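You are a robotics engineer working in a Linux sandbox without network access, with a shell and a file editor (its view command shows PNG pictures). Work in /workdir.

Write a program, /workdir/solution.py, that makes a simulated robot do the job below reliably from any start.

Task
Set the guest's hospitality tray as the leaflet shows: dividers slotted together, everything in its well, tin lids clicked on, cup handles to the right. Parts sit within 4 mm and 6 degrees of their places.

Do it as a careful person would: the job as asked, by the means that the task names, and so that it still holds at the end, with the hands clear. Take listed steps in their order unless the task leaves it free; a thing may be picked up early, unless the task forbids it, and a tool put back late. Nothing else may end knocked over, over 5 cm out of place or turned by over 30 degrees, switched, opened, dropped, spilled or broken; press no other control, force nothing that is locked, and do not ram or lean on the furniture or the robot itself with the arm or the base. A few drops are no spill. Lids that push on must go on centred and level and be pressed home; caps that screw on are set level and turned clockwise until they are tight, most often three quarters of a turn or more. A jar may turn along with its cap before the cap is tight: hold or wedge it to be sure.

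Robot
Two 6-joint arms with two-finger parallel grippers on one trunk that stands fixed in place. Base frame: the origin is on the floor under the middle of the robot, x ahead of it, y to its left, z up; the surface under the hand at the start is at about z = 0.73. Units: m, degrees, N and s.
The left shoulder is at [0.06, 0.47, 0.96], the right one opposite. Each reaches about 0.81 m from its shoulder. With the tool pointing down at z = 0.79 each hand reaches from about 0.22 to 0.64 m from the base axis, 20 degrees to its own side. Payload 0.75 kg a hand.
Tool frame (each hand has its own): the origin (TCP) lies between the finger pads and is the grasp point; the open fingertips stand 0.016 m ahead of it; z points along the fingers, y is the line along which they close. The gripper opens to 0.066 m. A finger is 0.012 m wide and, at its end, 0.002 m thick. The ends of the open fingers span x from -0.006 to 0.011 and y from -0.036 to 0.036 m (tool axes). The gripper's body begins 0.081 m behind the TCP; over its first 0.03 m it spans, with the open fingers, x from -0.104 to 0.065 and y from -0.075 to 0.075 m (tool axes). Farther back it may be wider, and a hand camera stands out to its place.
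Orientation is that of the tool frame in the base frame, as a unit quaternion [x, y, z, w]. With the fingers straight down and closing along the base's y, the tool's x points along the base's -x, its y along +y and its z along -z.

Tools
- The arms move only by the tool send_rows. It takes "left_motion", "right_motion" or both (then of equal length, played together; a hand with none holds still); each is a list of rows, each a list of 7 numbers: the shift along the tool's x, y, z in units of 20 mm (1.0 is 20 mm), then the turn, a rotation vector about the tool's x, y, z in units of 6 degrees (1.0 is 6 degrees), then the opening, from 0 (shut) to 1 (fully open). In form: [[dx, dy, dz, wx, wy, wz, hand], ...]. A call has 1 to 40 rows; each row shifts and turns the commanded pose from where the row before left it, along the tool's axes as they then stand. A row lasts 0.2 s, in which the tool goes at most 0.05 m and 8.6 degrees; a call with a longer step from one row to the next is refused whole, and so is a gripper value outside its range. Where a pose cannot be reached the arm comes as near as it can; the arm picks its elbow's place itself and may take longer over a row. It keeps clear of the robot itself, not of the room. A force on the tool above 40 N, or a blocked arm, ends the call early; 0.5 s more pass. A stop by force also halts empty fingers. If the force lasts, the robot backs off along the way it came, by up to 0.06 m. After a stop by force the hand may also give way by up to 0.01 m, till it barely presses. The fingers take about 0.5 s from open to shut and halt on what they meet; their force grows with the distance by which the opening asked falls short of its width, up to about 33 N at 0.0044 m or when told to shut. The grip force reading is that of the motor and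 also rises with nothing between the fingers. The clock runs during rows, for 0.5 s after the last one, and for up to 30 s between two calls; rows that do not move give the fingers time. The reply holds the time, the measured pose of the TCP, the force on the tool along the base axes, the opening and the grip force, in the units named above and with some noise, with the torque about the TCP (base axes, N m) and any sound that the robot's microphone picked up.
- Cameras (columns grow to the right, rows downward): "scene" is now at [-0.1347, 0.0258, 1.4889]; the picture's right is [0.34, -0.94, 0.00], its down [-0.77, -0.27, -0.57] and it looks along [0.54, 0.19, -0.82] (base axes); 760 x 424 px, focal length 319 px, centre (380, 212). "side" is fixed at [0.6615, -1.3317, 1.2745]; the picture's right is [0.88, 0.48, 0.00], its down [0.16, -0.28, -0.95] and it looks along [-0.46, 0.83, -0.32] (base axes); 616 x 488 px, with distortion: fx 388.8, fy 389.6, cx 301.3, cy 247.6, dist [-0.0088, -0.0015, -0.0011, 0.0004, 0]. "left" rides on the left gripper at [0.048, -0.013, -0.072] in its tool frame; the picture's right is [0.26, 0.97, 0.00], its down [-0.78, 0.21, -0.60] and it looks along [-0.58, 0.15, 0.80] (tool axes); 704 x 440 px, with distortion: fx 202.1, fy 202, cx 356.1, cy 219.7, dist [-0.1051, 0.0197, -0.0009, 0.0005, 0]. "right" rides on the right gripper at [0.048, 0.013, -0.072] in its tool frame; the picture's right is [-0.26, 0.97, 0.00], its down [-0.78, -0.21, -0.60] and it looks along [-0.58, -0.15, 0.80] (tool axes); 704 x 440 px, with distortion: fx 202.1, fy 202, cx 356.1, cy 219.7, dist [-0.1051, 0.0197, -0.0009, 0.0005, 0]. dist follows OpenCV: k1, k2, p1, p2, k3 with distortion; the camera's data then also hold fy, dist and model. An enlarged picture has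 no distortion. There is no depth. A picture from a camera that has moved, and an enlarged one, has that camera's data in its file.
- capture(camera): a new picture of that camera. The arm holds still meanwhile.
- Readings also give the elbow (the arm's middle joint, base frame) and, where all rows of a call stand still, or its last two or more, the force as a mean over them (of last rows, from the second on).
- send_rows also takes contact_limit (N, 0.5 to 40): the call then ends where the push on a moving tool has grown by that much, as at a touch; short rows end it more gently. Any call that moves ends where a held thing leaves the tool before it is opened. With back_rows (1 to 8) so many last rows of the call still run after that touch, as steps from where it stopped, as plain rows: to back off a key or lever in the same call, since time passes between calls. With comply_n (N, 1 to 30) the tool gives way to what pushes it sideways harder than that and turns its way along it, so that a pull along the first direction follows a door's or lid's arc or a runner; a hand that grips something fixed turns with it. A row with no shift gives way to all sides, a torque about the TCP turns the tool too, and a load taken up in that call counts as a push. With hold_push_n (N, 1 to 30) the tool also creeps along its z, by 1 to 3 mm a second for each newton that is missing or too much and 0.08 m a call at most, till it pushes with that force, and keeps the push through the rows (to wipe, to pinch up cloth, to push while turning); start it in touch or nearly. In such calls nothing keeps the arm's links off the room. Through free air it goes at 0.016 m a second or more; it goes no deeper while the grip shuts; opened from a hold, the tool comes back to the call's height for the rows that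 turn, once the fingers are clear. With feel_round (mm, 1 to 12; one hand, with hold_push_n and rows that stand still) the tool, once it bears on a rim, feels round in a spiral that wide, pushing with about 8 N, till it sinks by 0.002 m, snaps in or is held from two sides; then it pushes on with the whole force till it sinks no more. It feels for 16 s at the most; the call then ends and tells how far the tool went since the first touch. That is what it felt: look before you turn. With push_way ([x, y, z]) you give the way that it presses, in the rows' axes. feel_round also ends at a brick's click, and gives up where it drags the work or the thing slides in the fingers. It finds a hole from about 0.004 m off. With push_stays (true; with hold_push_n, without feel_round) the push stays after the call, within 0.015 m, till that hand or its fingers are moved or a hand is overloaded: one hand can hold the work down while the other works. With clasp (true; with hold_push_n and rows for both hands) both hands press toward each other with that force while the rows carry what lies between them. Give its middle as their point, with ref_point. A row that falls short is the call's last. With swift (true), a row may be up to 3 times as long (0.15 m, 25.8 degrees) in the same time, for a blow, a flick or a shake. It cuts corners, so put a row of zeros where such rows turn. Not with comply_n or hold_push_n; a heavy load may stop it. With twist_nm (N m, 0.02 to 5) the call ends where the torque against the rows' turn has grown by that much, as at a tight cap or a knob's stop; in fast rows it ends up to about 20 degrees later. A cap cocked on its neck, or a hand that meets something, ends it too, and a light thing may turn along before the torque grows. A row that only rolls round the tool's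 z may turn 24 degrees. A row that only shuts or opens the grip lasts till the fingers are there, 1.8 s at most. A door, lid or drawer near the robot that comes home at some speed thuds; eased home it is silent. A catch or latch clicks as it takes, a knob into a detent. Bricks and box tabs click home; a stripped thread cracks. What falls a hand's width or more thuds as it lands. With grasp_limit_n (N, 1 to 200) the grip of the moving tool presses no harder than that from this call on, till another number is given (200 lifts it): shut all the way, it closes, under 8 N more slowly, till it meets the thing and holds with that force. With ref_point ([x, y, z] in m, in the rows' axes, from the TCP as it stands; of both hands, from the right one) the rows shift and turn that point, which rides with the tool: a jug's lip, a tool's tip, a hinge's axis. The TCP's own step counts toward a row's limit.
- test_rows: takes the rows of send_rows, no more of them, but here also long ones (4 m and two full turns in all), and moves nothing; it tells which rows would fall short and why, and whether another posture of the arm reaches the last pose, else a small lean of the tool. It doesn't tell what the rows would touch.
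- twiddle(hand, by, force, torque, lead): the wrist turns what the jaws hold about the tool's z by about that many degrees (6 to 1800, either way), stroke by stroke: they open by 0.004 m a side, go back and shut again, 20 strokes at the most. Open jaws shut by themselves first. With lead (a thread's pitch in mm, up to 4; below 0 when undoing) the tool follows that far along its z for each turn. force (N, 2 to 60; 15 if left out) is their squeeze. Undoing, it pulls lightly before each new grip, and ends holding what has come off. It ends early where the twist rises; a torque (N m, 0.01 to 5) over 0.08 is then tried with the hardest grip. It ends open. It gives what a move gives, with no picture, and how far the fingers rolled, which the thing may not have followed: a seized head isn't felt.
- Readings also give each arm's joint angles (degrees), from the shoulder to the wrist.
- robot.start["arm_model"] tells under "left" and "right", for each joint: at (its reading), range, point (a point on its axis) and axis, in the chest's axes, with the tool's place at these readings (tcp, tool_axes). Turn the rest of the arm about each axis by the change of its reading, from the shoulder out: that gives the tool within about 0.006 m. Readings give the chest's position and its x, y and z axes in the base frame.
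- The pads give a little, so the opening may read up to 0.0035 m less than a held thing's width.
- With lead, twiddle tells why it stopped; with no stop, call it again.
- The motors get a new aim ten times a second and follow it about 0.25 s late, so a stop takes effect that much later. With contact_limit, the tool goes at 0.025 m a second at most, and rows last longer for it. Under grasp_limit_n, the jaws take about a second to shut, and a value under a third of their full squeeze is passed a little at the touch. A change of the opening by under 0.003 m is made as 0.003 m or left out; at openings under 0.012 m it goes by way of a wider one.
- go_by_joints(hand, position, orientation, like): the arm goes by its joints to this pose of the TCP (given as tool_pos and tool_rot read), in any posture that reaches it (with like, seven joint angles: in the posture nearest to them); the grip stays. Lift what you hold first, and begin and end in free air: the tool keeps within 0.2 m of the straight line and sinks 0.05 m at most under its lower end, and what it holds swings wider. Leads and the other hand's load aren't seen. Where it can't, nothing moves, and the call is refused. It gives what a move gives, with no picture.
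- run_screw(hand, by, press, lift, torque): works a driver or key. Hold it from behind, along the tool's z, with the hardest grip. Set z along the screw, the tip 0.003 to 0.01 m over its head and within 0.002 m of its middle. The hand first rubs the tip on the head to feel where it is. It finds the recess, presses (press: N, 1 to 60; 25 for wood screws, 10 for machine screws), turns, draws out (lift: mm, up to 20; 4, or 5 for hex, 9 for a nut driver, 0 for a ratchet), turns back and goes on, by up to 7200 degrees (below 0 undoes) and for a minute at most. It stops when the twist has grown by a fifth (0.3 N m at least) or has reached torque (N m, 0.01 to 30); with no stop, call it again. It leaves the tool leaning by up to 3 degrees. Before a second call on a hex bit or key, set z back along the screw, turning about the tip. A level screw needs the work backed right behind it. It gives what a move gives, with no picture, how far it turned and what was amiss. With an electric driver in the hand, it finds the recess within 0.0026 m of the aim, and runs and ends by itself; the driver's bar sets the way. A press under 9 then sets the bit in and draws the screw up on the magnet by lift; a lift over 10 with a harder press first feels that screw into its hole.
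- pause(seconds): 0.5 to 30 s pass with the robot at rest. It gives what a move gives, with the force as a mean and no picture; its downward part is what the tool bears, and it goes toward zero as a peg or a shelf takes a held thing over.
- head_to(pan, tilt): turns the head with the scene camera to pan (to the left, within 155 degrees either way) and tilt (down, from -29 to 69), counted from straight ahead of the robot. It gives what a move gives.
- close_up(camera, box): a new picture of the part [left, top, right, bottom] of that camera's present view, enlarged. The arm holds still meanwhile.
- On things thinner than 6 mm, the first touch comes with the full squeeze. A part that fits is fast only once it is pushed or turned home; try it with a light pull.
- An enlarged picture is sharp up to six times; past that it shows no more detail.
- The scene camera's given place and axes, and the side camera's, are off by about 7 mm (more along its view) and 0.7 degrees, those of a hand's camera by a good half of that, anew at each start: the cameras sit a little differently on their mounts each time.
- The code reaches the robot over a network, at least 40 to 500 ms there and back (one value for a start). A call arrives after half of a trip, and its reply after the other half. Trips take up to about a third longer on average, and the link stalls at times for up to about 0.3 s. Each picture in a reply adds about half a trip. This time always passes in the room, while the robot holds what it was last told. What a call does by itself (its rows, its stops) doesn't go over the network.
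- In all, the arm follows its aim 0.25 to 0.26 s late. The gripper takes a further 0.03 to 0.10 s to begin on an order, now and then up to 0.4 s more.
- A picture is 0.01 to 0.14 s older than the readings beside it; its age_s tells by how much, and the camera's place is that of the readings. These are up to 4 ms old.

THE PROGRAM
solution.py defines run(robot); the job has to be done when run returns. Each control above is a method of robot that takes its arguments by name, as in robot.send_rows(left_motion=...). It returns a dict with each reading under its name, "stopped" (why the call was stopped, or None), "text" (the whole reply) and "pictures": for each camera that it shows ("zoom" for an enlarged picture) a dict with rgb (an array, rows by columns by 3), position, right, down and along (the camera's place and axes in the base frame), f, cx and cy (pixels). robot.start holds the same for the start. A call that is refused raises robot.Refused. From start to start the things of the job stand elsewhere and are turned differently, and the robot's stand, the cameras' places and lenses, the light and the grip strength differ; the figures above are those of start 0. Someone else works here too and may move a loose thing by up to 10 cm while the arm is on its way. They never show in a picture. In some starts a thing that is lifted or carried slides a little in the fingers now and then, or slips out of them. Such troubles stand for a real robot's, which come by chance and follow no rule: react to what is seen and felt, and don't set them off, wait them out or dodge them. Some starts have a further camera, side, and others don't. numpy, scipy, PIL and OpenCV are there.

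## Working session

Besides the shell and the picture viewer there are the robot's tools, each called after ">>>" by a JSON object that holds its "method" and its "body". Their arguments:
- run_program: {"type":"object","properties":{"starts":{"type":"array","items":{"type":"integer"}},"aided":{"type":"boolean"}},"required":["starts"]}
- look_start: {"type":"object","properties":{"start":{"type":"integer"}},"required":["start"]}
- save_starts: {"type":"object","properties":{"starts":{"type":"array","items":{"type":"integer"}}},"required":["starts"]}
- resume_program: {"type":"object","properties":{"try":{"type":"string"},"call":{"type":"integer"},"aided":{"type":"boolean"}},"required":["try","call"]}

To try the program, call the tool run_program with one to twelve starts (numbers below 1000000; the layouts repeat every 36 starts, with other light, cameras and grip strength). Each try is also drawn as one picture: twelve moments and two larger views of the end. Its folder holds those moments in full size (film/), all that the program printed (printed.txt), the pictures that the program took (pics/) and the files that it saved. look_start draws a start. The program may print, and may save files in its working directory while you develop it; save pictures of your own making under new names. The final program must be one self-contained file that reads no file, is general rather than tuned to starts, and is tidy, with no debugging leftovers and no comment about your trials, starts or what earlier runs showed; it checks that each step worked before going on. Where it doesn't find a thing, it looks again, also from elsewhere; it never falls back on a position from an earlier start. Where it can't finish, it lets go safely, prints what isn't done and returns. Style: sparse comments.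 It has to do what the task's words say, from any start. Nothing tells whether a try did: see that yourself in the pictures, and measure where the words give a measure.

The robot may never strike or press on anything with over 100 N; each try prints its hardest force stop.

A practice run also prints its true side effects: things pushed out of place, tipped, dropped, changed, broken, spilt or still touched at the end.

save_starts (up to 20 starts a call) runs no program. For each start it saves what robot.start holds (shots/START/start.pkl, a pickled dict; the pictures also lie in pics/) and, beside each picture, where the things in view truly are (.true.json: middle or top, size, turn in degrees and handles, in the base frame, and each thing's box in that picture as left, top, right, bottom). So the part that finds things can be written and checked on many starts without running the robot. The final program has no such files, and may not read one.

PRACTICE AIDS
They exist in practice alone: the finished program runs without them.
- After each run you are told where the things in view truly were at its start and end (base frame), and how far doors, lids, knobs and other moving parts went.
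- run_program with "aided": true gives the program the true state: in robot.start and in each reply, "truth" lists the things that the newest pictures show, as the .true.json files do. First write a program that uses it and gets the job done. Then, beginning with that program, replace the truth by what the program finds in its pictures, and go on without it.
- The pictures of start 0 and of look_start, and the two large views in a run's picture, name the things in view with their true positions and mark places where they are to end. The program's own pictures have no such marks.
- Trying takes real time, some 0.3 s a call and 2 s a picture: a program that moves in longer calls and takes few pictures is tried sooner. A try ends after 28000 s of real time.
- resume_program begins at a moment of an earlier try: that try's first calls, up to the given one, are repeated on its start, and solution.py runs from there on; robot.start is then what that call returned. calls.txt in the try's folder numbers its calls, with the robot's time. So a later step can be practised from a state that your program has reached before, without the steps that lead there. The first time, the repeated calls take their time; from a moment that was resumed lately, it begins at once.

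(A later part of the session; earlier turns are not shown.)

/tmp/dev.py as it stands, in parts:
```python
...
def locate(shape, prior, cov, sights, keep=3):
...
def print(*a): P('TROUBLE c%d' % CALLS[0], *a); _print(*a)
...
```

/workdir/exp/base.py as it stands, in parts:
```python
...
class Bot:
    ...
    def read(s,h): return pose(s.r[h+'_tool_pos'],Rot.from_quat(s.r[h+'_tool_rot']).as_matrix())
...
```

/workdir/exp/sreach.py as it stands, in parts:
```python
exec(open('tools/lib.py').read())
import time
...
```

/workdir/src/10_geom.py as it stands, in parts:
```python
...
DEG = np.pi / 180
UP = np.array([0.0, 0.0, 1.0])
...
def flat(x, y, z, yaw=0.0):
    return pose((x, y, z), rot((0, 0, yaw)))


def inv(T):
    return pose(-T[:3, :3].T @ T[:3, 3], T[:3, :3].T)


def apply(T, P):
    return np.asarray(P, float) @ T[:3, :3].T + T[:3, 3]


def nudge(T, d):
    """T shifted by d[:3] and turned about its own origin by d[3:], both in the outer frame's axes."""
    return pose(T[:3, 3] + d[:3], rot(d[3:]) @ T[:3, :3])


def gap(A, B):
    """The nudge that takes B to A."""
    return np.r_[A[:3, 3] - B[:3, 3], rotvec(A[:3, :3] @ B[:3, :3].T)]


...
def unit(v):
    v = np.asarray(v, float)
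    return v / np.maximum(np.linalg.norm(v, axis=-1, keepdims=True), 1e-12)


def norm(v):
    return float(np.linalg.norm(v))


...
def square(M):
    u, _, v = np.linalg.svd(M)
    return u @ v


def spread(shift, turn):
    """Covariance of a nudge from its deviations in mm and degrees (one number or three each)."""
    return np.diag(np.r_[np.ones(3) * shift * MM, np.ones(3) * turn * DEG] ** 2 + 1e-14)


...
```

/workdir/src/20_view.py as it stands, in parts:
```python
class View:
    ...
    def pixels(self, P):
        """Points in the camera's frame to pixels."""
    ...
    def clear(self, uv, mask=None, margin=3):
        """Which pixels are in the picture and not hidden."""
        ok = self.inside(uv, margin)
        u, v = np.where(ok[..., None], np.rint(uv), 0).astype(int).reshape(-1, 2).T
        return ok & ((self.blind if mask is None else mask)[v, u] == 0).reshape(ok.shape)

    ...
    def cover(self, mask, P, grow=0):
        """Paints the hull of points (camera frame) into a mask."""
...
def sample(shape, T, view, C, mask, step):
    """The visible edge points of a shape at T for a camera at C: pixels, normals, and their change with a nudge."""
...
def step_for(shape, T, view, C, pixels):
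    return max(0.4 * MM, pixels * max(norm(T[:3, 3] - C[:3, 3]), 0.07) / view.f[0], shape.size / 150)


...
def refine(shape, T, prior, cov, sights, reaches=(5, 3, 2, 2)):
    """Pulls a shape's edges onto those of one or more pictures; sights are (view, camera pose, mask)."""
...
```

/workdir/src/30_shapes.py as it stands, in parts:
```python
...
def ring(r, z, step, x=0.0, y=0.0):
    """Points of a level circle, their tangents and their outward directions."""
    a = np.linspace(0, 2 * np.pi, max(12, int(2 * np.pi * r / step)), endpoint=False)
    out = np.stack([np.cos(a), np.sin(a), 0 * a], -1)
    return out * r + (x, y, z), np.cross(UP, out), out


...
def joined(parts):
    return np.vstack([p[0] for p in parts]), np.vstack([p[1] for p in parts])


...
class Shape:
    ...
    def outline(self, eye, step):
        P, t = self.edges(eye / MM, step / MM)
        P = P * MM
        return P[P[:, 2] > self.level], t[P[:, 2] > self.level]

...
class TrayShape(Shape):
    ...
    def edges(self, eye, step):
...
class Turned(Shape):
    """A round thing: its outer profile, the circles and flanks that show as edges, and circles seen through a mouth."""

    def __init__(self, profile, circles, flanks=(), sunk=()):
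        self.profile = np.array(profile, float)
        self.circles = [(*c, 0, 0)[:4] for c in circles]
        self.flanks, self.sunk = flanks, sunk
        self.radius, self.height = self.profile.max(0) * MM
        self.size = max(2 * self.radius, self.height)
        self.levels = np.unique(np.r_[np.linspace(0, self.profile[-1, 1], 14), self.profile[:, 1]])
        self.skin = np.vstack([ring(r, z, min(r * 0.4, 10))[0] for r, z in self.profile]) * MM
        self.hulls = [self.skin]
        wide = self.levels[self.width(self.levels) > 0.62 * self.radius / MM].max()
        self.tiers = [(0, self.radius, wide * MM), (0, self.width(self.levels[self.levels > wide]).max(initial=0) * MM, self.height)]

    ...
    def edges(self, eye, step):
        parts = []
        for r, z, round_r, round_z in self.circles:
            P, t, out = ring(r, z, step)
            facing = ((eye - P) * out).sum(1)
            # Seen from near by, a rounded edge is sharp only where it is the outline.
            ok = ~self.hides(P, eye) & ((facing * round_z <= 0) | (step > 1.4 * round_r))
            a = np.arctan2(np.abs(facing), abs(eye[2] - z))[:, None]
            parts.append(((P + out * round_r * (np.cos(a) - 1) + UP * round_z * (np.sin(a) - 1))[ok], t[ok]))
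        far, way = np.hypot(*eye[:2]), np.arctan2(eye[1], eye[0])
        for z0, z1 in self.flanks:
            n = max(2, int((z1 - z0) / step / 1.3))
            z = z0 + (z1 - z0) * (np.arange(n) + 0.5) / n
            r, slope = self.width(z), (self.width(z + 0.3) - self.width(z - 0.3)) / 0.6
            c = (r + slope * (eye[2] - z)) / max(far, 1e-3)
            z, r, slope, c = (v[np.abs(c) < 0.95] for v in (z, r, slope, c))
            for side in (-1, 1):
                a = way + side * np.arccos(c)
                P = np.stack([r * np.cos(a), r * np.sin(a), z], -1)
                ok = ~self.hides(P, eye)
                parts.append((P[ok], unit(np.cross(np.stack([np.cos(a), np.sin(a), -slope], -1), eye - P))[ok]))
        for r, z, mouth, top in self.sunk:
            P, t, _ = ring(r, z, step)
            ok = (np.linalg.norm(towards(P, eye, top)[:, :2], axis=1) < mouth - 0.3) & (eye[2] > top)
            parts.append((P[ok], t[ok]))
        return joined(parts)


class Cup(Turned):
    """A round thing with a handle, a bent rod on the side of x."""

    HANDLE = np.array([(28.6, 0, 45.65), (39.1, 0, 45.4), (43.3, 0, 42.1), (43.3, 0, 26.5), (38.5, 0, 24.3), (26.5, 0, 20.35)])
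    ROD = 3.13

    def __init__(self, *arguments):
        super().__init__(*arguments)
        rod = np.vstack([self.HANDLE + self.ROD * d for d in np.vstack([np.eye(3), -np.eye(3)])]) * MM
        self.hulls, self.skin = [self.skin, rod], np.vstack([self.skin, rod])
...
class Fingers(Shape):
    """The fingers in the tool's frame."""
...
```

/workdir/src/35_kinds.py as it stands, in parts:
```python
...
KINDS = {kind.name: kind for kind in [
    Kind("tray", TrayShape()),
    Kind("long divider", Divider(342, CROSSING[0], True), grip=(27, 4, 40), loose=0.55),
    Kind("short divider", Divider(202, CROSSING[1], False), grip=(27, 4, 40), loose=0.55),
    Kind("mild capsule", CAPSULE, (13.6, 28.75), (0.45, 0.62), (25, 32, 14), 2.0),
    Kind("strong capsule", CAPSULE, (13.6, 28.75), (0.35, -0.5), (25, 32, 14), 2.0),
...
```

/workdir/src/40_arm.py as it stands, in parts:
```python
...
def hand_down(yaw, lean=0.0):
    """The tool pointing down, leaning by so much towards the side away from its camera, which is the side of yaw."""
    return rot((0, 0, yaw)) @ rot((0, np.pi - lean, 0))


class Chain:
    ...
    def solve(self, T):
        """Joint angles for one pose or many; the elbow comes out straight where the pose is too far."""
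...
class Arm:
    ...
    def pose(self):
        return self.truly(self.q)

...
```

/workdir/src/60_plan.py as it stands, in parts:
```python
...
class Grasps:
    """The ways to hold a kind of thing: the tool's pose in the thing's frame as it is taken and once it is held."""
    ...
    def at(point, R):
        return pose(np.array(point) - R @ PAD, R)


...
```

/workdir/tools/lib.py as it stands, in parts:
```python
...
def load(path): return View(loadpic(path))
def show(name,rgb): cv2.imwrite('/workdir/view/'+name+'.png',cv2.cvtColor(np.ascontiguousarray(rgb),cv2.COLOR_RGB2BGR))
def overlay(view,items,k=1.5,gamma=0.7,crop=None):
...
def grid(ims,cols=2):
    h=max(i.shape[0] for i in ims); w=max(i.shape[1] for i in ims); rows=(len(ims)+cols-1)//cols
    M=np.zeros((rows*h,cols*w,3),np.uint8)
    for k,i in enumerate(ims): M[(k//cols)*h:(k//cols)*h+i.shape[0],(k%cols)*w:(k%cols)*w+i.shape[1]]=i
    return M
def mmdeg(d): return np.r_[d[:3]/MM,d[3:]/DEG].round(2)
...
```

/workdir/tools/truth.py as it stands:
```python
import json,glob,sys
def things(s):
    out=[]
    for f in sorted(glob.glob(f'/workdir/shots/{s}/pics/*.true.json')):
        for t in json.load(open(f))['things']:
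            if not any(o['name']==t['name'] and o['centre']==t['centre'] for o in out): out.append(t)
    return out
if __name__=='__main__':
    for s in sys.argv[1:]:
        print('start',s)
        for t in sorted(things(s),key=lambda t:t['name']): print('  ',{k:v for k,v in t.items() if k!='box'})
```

View /workdir/view/a.png

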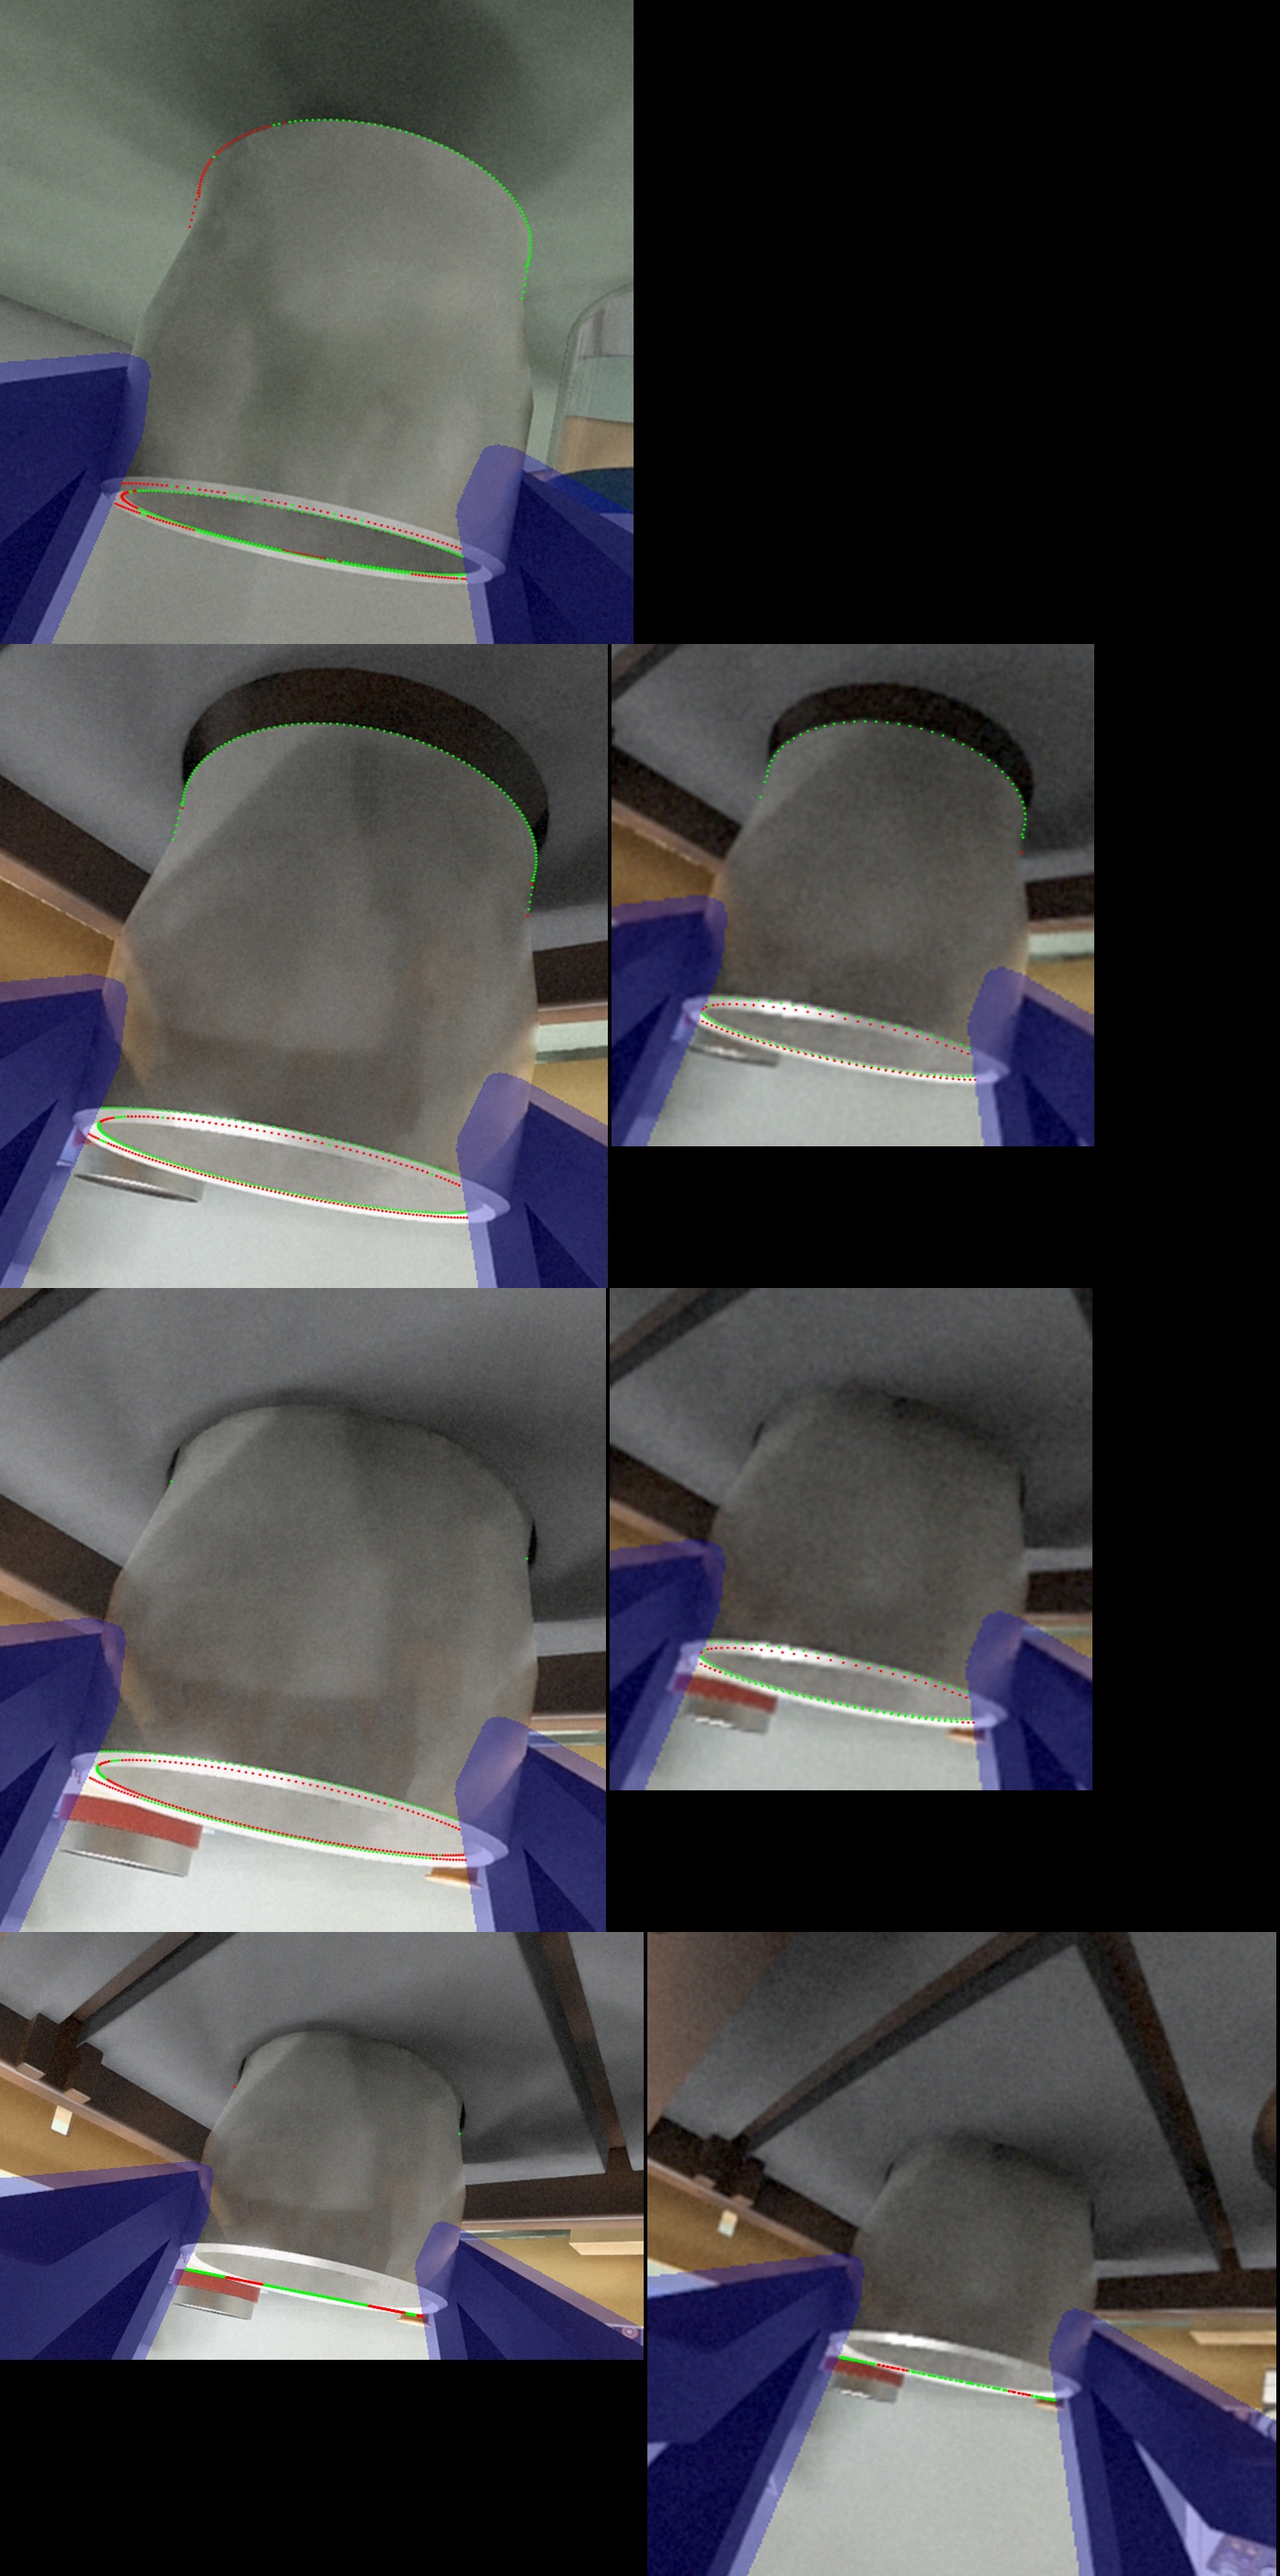

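```bash
cd /workdir && sed -n 1,60p exp/objcal.py; ls runs/024_start9/pics | grep -v json | awk -F_ '$1>=150 && $1<=266' | tr '\n' ' '; ls runs/029_start1/pics | grep -v json | awk -F_ '$1>=124 && $1<=212' | tr '\n' ' '; python tools/truth.py 9 | grep -i "bowl\|cup\|saucer"
```

```text
import sys,time; sys.path.insert(0,'tools')
from lib import *
exec(open('exp/shapes0.py').read())
d='runs/005_start4/pics/'
tray=TrayShape(); F=flat(0.418,-0.076,0.73,-89*DEG)
def fingers(v): v.blind[:]=cv2.dilate(cv2.morphologyEx((cv2.GaussianBlur(v.rgb.max(-1),(0,0),1.5)<32).astype(np.uint8),cv2.MORPH_OPEN,np.ones((11,11),np.uint8)),np.ones((9,9),np.uint8))
V={}; corr=None
for f in sorted(glob.glob(d+'*.png')):
    n=int(f.split('/')[-1][:3])
    if n<5 or 52<=n<=61: continue
    v=load(f); V[n]=v
    if n>11: fingers(v)
    if n==5 or 'zoom' not in f:
        A=carry(F[:3,3]-v.T[:3,3]); cov=A@(spread(8,3) if n>12 else spread(7,0.7))@A.T
        fit=locate(tray,F,cov,[(v,v.T,None)])
        ok=fit.good(0.6,150)
        if ok: corr=F@inv(fit.T); g=gap(corr@v.T,v.T)
        print(n,round(fit.match,2),fit.count,mmdeg(gap(F@inv(fit.T)@v.T,v.T)))
    v.T=nudge(v.T,g); v.sure=ok
O=dict(bottle=[((0.592,0.159),[7,25,24,29]),((0.478,0.375),[6,25,31,36])],lid=[((0.4655,-0.4215),[9,10,77,78,88]),((0.38,-0.3825),[9,71,73,87])],cap=[((0.309,-0.384),[9,70,71,73])],milk=[((0.403,-0.46),[9,72,79,86])],tin=[((0.527,-0.351),[10,77,89]),((0.669,-0.443),[10,85])],bowl=[((0.579,0.259),[7,21,24,33])],slid=[((0.593,0.399),[6,32,37])],saucer=[((0.331,0.235),[8,17,46,50]),((0.339,0.397),[8,17])],cup=[((0.4446,0.1554),[7,21,43,29]),((0.4815,0.241),[7,24,21])])
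ims=[]
for name in sys.argv[1:]:
    g,make,fixed=DEF[name]; g0=dict(g); keys=list(g); S=[]
    for (x,y),ns in O[name]:
        for n in ns:
            v=V[n]; T0=flat(x,y,0.73); sh=make(NS(g))
            loose=(name in('bottle','lid'))
            if v.sure: cov=spread(np.array([6,6,1.2]) if loose else np.array([1.5,1.5,1.2]),np.array([.3,.3,0.01]))
            else: cov=spread(6,np.array([1,1,0.01]))
            fit=locate(sh,T0,cov,[(v,v.T,None)])
            S.append([n,v,fit.T,T0,cov])
    for it in range(10):
        H=np.zeros((len(keys)+6*len(S),)*2); b=np.zeros(len(H)); sh=make(NS(g))
        for i,(n,v,T,T0,cov) in enumerate(S):
            C=v.T; st=step_for(sh,T,v,C,3); tc=inv(C)@T; eye=inv(tc)[:3,3]
            P,t=sh.outline(eye,st); uv=v.pixels(apply(tc,P)); ok=v.clear(uv)&(apply(tc,P)[:,2]>0.01)
            sl=slice(len(keys)+6*i,len(keys)+6*i+6); Pi=np.linalg.inv(cov); H[sl,sl]+=Pi*3; b[sl]-=3*Pi@gap(T,T0)
            uv,nn,J=sample(sh,T,v,C,None,st)
            if not len(uv): continue
            o,w=v.edges(uv,nn,8 if it<3 else 4 if it<6 else 2)
            A=np.zeros((len(uv),len(H))); A[:,sl]=np.einsum('ni,nij->nj',nn,J)
            for j,k in enumerate(keys):
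                g[k]+=1e-5; P2,_=make(NS(g)).outline(eye,st); g[k]-=1e-5
                if len(P2)==len(P): A[:,j]=((v.pixels(apply(tc,P2))[ok]-uv)*nn).sum(1)/1e-5
            k=w/(1+(o/(4 if it<3 else 2 if it<6 else 0.7))**2)**2
            H+=A.T@(A*k[:,None]); b+=A.T@(k*o)
        for j,k in enumerate(keys):
            p=30 if k in fixed else 0.3
            H[j,j]+=p; b[j]+=p*(g0[k]-g[k])
        dd=np.linalg.solve(H,b)
        for j,k in enumerate(keys): g[k]+=dd[j]
        for i,s in enumerate(S): s[2]=nudge(s[2],dd[len(keys)+6*i:len(keys)+6*i+6])
    print(name,{k:round(float(v),2) for k,v in g.items()}); sh=make(NS(g))
    for i,(n,v,T,T0,cov) in enumerate(S):
        fit=refine(sh,T,T0,cov,[(v,v.T,None)],(2,)); print('  ',n,v.sure,round(fit.match,2),fit.count,round(fit.rms,2),mmdeg(gap(fit.T,T0))[:5])
        if i in(1,2):
            uv=v.project(apply(T,sh.skin)); lo=np.maximum(uv.min(0)-10,0); hi=uv.max(0)+10; k=min(330/(hi-lo).max(),3)
            ims.append(overlay(v,[(sh,T,v.T,None)],k,crop=[*lo,*hi])[::-1,::-1] if n>11 else overlay(v,[(sh,T,v.T,None)],k,crop=[*lo,*hi]))
show('a',grid([i for i in ims if i.size],5))
157_right.png 158_zoom.png 165_left.png 169_left.png 173_left.png 178_zoom.png 181_zoom.png 195_zoom.png 200_left.png 201_zoom.png 205_left.png 206_zoom.png 223_left.png 224_zoom.png 231_left.png 232_zoom.png 250_left.png 251_zoom.png 257_left.png 258_zoom.png 264_zoom.png 266_zoom.png 142_left.png 143_zoom.png 148_zoom.png 151_zoom.png 163_zoom.png 168_left.png 169_zoom.png 172_left.png 173_zoom.png 187_left.png 188_zoom.png 194_left.png 195_zoom.png 198_zoom.png 201_zoom.png 212_zoom.png    {'name': 'coffee cup', 'centre': [0.43, 0.196, 0.758], 'size': [0.079, 0.058, 0.056], 'yaw': -2.0, 'tilt': 0, 'foot_top_z': [0.73, 0.786]}
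   {'name': 'saucer', 'centre': [0.284, 0.263, 0.74], 'size': [0.107, 0.107, 0.02], 'yaw': -83.0, 'tilt': 0, 'foot_top_z': [0.73, 0.75]}
   {'name': 'saucer', 'centre': [0.293, 0.412, 0.74], 'size': [0.107, 0.107, 0.02], 'yaw': 64.0, 'tilt': 0, 'foot_top_z': [0.73, 0.75]}
   {'name': 'sugar bowl', 'centre': [0.646, 0.352, 0.753], 'size': [0.056, 0.055, 0.046], 'yaw': -106.0, 'tilt': 0, 'foot_top_z': [0.73, 0.776]}
   {'name': 'sugar bowl lid', 'centre': [0.528, 0.444, 0.744], 'size': [0.056, 0.056, 0.028], 'yaw': -52.0, 'tilt': 0, 'foot_top_z': [0.73, 0.758]}
```

```bash
cd /workdir && python - <<'E'
def sub(f,a,b,n=1):
    s=open(f).read(); assert s.count(a)>=1,(f,a); open(f,'w').write(s.replace(a,b,n))
f='src/30_shapes.py'
sub(f,'''    """A round thing: its outer profile, the circles and flanks that show as edges, and circles seen through a mouth."""

    def __init__(self, profile, circles, flanks=(), sunk=()):''','''    """A round thing: its outer profile, the circles and flanks that show as edges, circles seen through a mouth, and a rolled lip."""

    def __init__(self, profile, circles, flanks=(), sunk=(), lip=None):''')
sub(f,'self.flanks, self.sunk = flanks, sunk','self.flanks, self.sunk, self.lip = flanks, sunk, lip')
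sub(f,'''            parts.append((P[ok], t[ok]))
        return joined(parts)


class Cup''','''            parts.append((P[ok], t[ok]))
        if self.lip:
            P, t, out = ring(*self.lip[:2], step)
            side = unit(np.cross(t, eye - P))
            for s in (-side, side):
                # Below the lip its edge is where it meets the wall.
                s = unit(np.where(s[:, 2:] < 0, s * (1, 1, 0) + UP * np.maximum(s[:, 2:], -self.lip[3] * np.linalg.norm(s[:, :2], axis=1)[:, None]), s))
                ok = (eye[2] > self.lip[1] + 2) | (((eye - P) * out).sum(1) > 0)
                parts.append(((P + s * self.lip[2])[ok], t[ok]))
        return joined(parts)


class Cup''')
E
cat > exp/calib.py <<'E'
def calibrate(make, g, S, fixed=(), its=8, stiff=0.3):
    """S: list of [view, C, mask, T, T0, cov]"""
    g0=dict(g); keys=list(g); K=len(keys)
    for it in range(its):
        Hr=np.zeros((K,K)); br=np.zeros(K); sh=make(**g); shs=[make(**dict(g,**{k:g[k]+1e-5})) for k in keys]; back=[]
        for s in S:
            v,C,mask,T,T0,cov=s[:6]; lvl=s[6] if len(s)>6 else -1
            sh.level=lvl
            st=step_for(sh,T,v,C,3); tc=inv(C)@T; eye=inv(tc)[:3,3]
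            P,t=sh.outline(eye,st); uv=v.pixels(apply(tc,P)); ok=v.clear(uv,mask)&(apply(tc,P)[:,2]>0.01)
            uv,nn,J=sample(sh,T,v,C,mask,st)
            if len(uv)<5: back.append(None); continue
            o,w=v.edges(uv,nn,6 if it<2 else 3 if it<5 else 2)
            A=np.einsum('ni,nij->nj',nn,J); B=np.zeros((len(uv),K))
            for j in range(K):
                shs[j].level=lvl; P2,_=shs[j].outline(eye,st)
                if len(P2)==len(P): B[:,j]=((v.pixels(apply(tc,P2))[ok]-uv)*nn).sum(1)/1e-5
            k=w/(1+(o/(3 if it<2 else 1.5 if it<5 else 0.7))**2)**2
            Pi=np.linalg.inv(cov)*3; Haa=A.T@(A*k[:,None])+Pi; ba=A.T@(k*o)-Pi@gap(T,T0); Hab=A.T@(B*k[:,None])
            X=np.linalg.solve(Haa,np.c_[Hab,ba]); Hr+=B.T@(B*k[:,None])-Hab.T@X[:,:K]; br+=B.T@(k*o)-Hab.T@X[:,K]; back.append(X)
        for j,k in enumerate(keys):
            p=1e5 if k in fixed else stiff*len(S); Hr[j,j]+=p; br[j]+=p*(g0[k]-g[k])
        d=np.linalg.solve(Hr,br)
        for j,k in enumerate(keys): g[k]+=d[j]
        for s,X in zip(S,back):
            if X is not None: s[3]=nudge(s[3],X[:,K]-X[:,:K]@d)
    print({k:round(float(v),2) for k,v in g.items()})
    return make(**g)
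def report(sh,S,shown=()):
    ims=[];m=[]
    for i,s in enumerate(S):
        v,C,mask,T,T0,cov=s[:6]; sh.level=s[6] if len(s)>6 else -1
        fit=refine(sh,T,T0,cov,[(v,C,mask)],(2,)); m.append((fit.match,fit.rms))
        if i in shown:
            uv=v.pixels(apply(inv(C)@T,sh.skin)); lo=np.maximum(uv.min(0)-10,0); hi=uv.max(0)+10; k=min(400/(hi-lo).max(),3)
            ims.append(overlay(v,[(sh,T,C,mask)],k,crop=[*lo,*hi]))
    m=np.array(m); print('match',m[:,0].round(2) if len(m)<20 else np.percentile(m[:,0],(0,10,50,90)).round(2),'rms',m[:,1].mean().round(3))
    if ims: show('a',grid(ims,4))
E
cat > exp/bowl.py <<'E'
exec(open('tools/lib.py').read()); exec(open('exp/calib.py').read())
d='runs/024_start9/pics/'
def make(r0,z0,r1,r2,r3,r4,R,Z,rho,low,zb): return Turned([(r0,0),(r1,9),(r2,16),(r3,28),(r4,43),(28.1,45.7)],[(r0,z0)],[(2,8),(10,15),(17,42)],[(21.03,zb,24.98,45.7)],(R,Z,rho,low))
g=dict(r0=24.14,z0=.9,r1=24.2,r2=26.7,r3=27.3,r4=27.6,R=26.54,Z=45.2,rho=1.56,low=0.5,zb=4.7)
old=KINDS['sugar bowl'].shape; S=[]
mount=pose((0.048,-0.013,-0.072),square(np.array([[0.26,0.97,0],[-0.78,0.21,-0.6],[-0.58,0.15,0.8]]).T))
for n,where in ((178,(0.646,0.352,0.73)),(181,(0.646,0.352,0.73)),(195,0),(201,0),(206,0),(232,0),(251,(0.409,-0.172,0.7376)),(258,(0.409,-0.172,0.7376))):
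    v=load(d+'%d_zoom.png'%n); C=v.T
    for hull in Fingers(0.066 if where else 0.054).hulls: v.cover(v.blind,apply(inv(mount),hull),v.f[0]/25)
    if where: T0=flat(*where); cov=spread(10,2.5)
    else: T0=C@inv(mount)@inv(Grasps.at((0,0,0.038),hand_down(0,48*DEG))); cov=spread(2.5,1.5)
    fit=locate(old,T0,cov,[(v,C,None)],6); print(n,round(fit.match,2),mmdeg(gap(fit.T,T0)))
    if fit.match>0.5: S.append([v,C,None,fit.T,fit.T,spread(5,3)])
sh=calibrate(make,g,S,fixed=('R','low'),its=10); report(sh,S,range(8))
E
python exp/bowl.py
```

```text
178 0.88 [ 1.13 -6.3  -2.77 -2.55 -0.24 -0.  ]
181 0.77 [ 0.96 -5.86 -2.97 -2.58 -0.11 -0.  ]
195 0.68 [ 4.84  1.19 -0.67 -0.27  1.14 -0.06]
201 0.63 [ 3.8  -4.65 -0.82  0.15 -0.38  0.02]
206 0.63 [ 3.72 -4.71 -0.93  0.13 -0.36  0.01]
232 0.61 [ 3.83 -4.72 -0.33  0.12 -0.39  0.05]
251 0.46 [ -1.28 -10.36   1.64  -2.97  -0.54   0.  ]
258 0.72 [ -2.75 -10.     1.21  -1.8    1.25  -0.  ]
{'r0': 24.29, 'z0': 0.69, 'r1': 24.42, 'r2': 26.7, 'r3': 28.48, 'r4': 27.95, 'R': 26.54, 'Z': 45.84, 'rho': 0.92, 'low': 0.5, 'zb': 4.7}
match [0.75 0.75 0.93 0.95 0.95 0.95 0.66] rms 0.298
```

View /workdir/view/a.png

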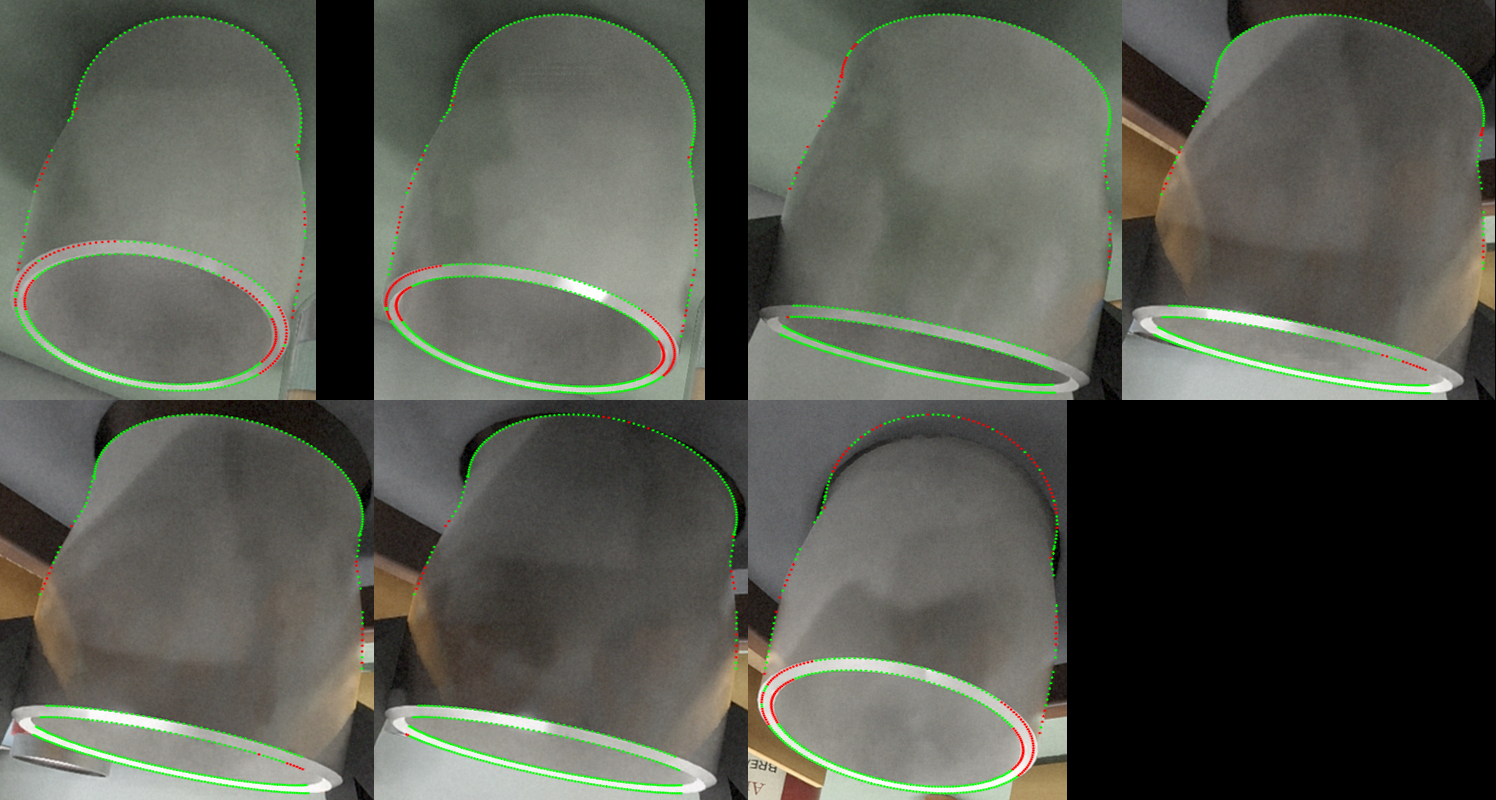

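```bash
cd /workdir && python - <<'E'
f='src/30_shapes.py'
s=open(f).read()
a=s.index('        if self.lip:'); b=s.index('        return joined(parts)\n\n\nclass Cup')
s=s[:a]+'''        if self.lip:
            r, z, half, crest = self.lip
            P, t, out = ring(r, z, step)
            facing = ((eye - P) * out).sum(1)
            for side in (-1, 1):
                behind_crest = -side * facing * crest > (eye[2] - z) * half
                ok = (eye[2] > z + 2) | (facing > 0)
                parts.append(((P + np.where(behind_crest[:, None], UP * crest, out * side * half))[ok], t[ok]))
'''+s[b:]
s=s.replace('and a rolled lip."""','and a ridged lip."""')
open(f,'w').write(s)
s=open('exp/bowl.py').read()
a=s.index('def make'); b=s.index('old=KINDS')
s=s[:a]+'''def make(r0,z0,r1,z1,r2,z2,r3,R,Z,half,crest,zb): return Turned([(r0,0),(r1,z1),(r2,z2),(r3,45.7)],[(r0,z0)],[(2,7),(11,21),(26,43)],[(21.03,zb,24.98,45.7)],(R,Z,half,crest))
g=dict(r0=24.2,z0=.8,r1=24.3,z1=9,r2=28.3,z2=23.5,r3=28.1,R=26.54,Z=45.7,half=1.56,crest=0.7,zb=4.7)
'''+s[b:]
s=s.replace("fixed=('R','low')","fixed=('R',),stiff=0.05").replace("fit.T,fit.T,spread(5,3)]","fit.T,fit.T,spread(5,3),0.007 if n>250 else -1]")
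open('exp/bowl.py','w').write(s)
E
python exp/bowl.py | tail -2
```

```text
{'r0': 24.12, 'z0': 1.03, 'r1': 24.22, 'z1': 8.22, 'r2': 28.12, 'z2': 23.71, 'r3': 28.0, 'R': 26.54, 'Z': 45.76, 'half': 1.57, 'crest': 1.14, 'zb': 4.7}
match [0.97 0.97 0.95 0.96 0.98 0.97 0.98] rms 0.167
```

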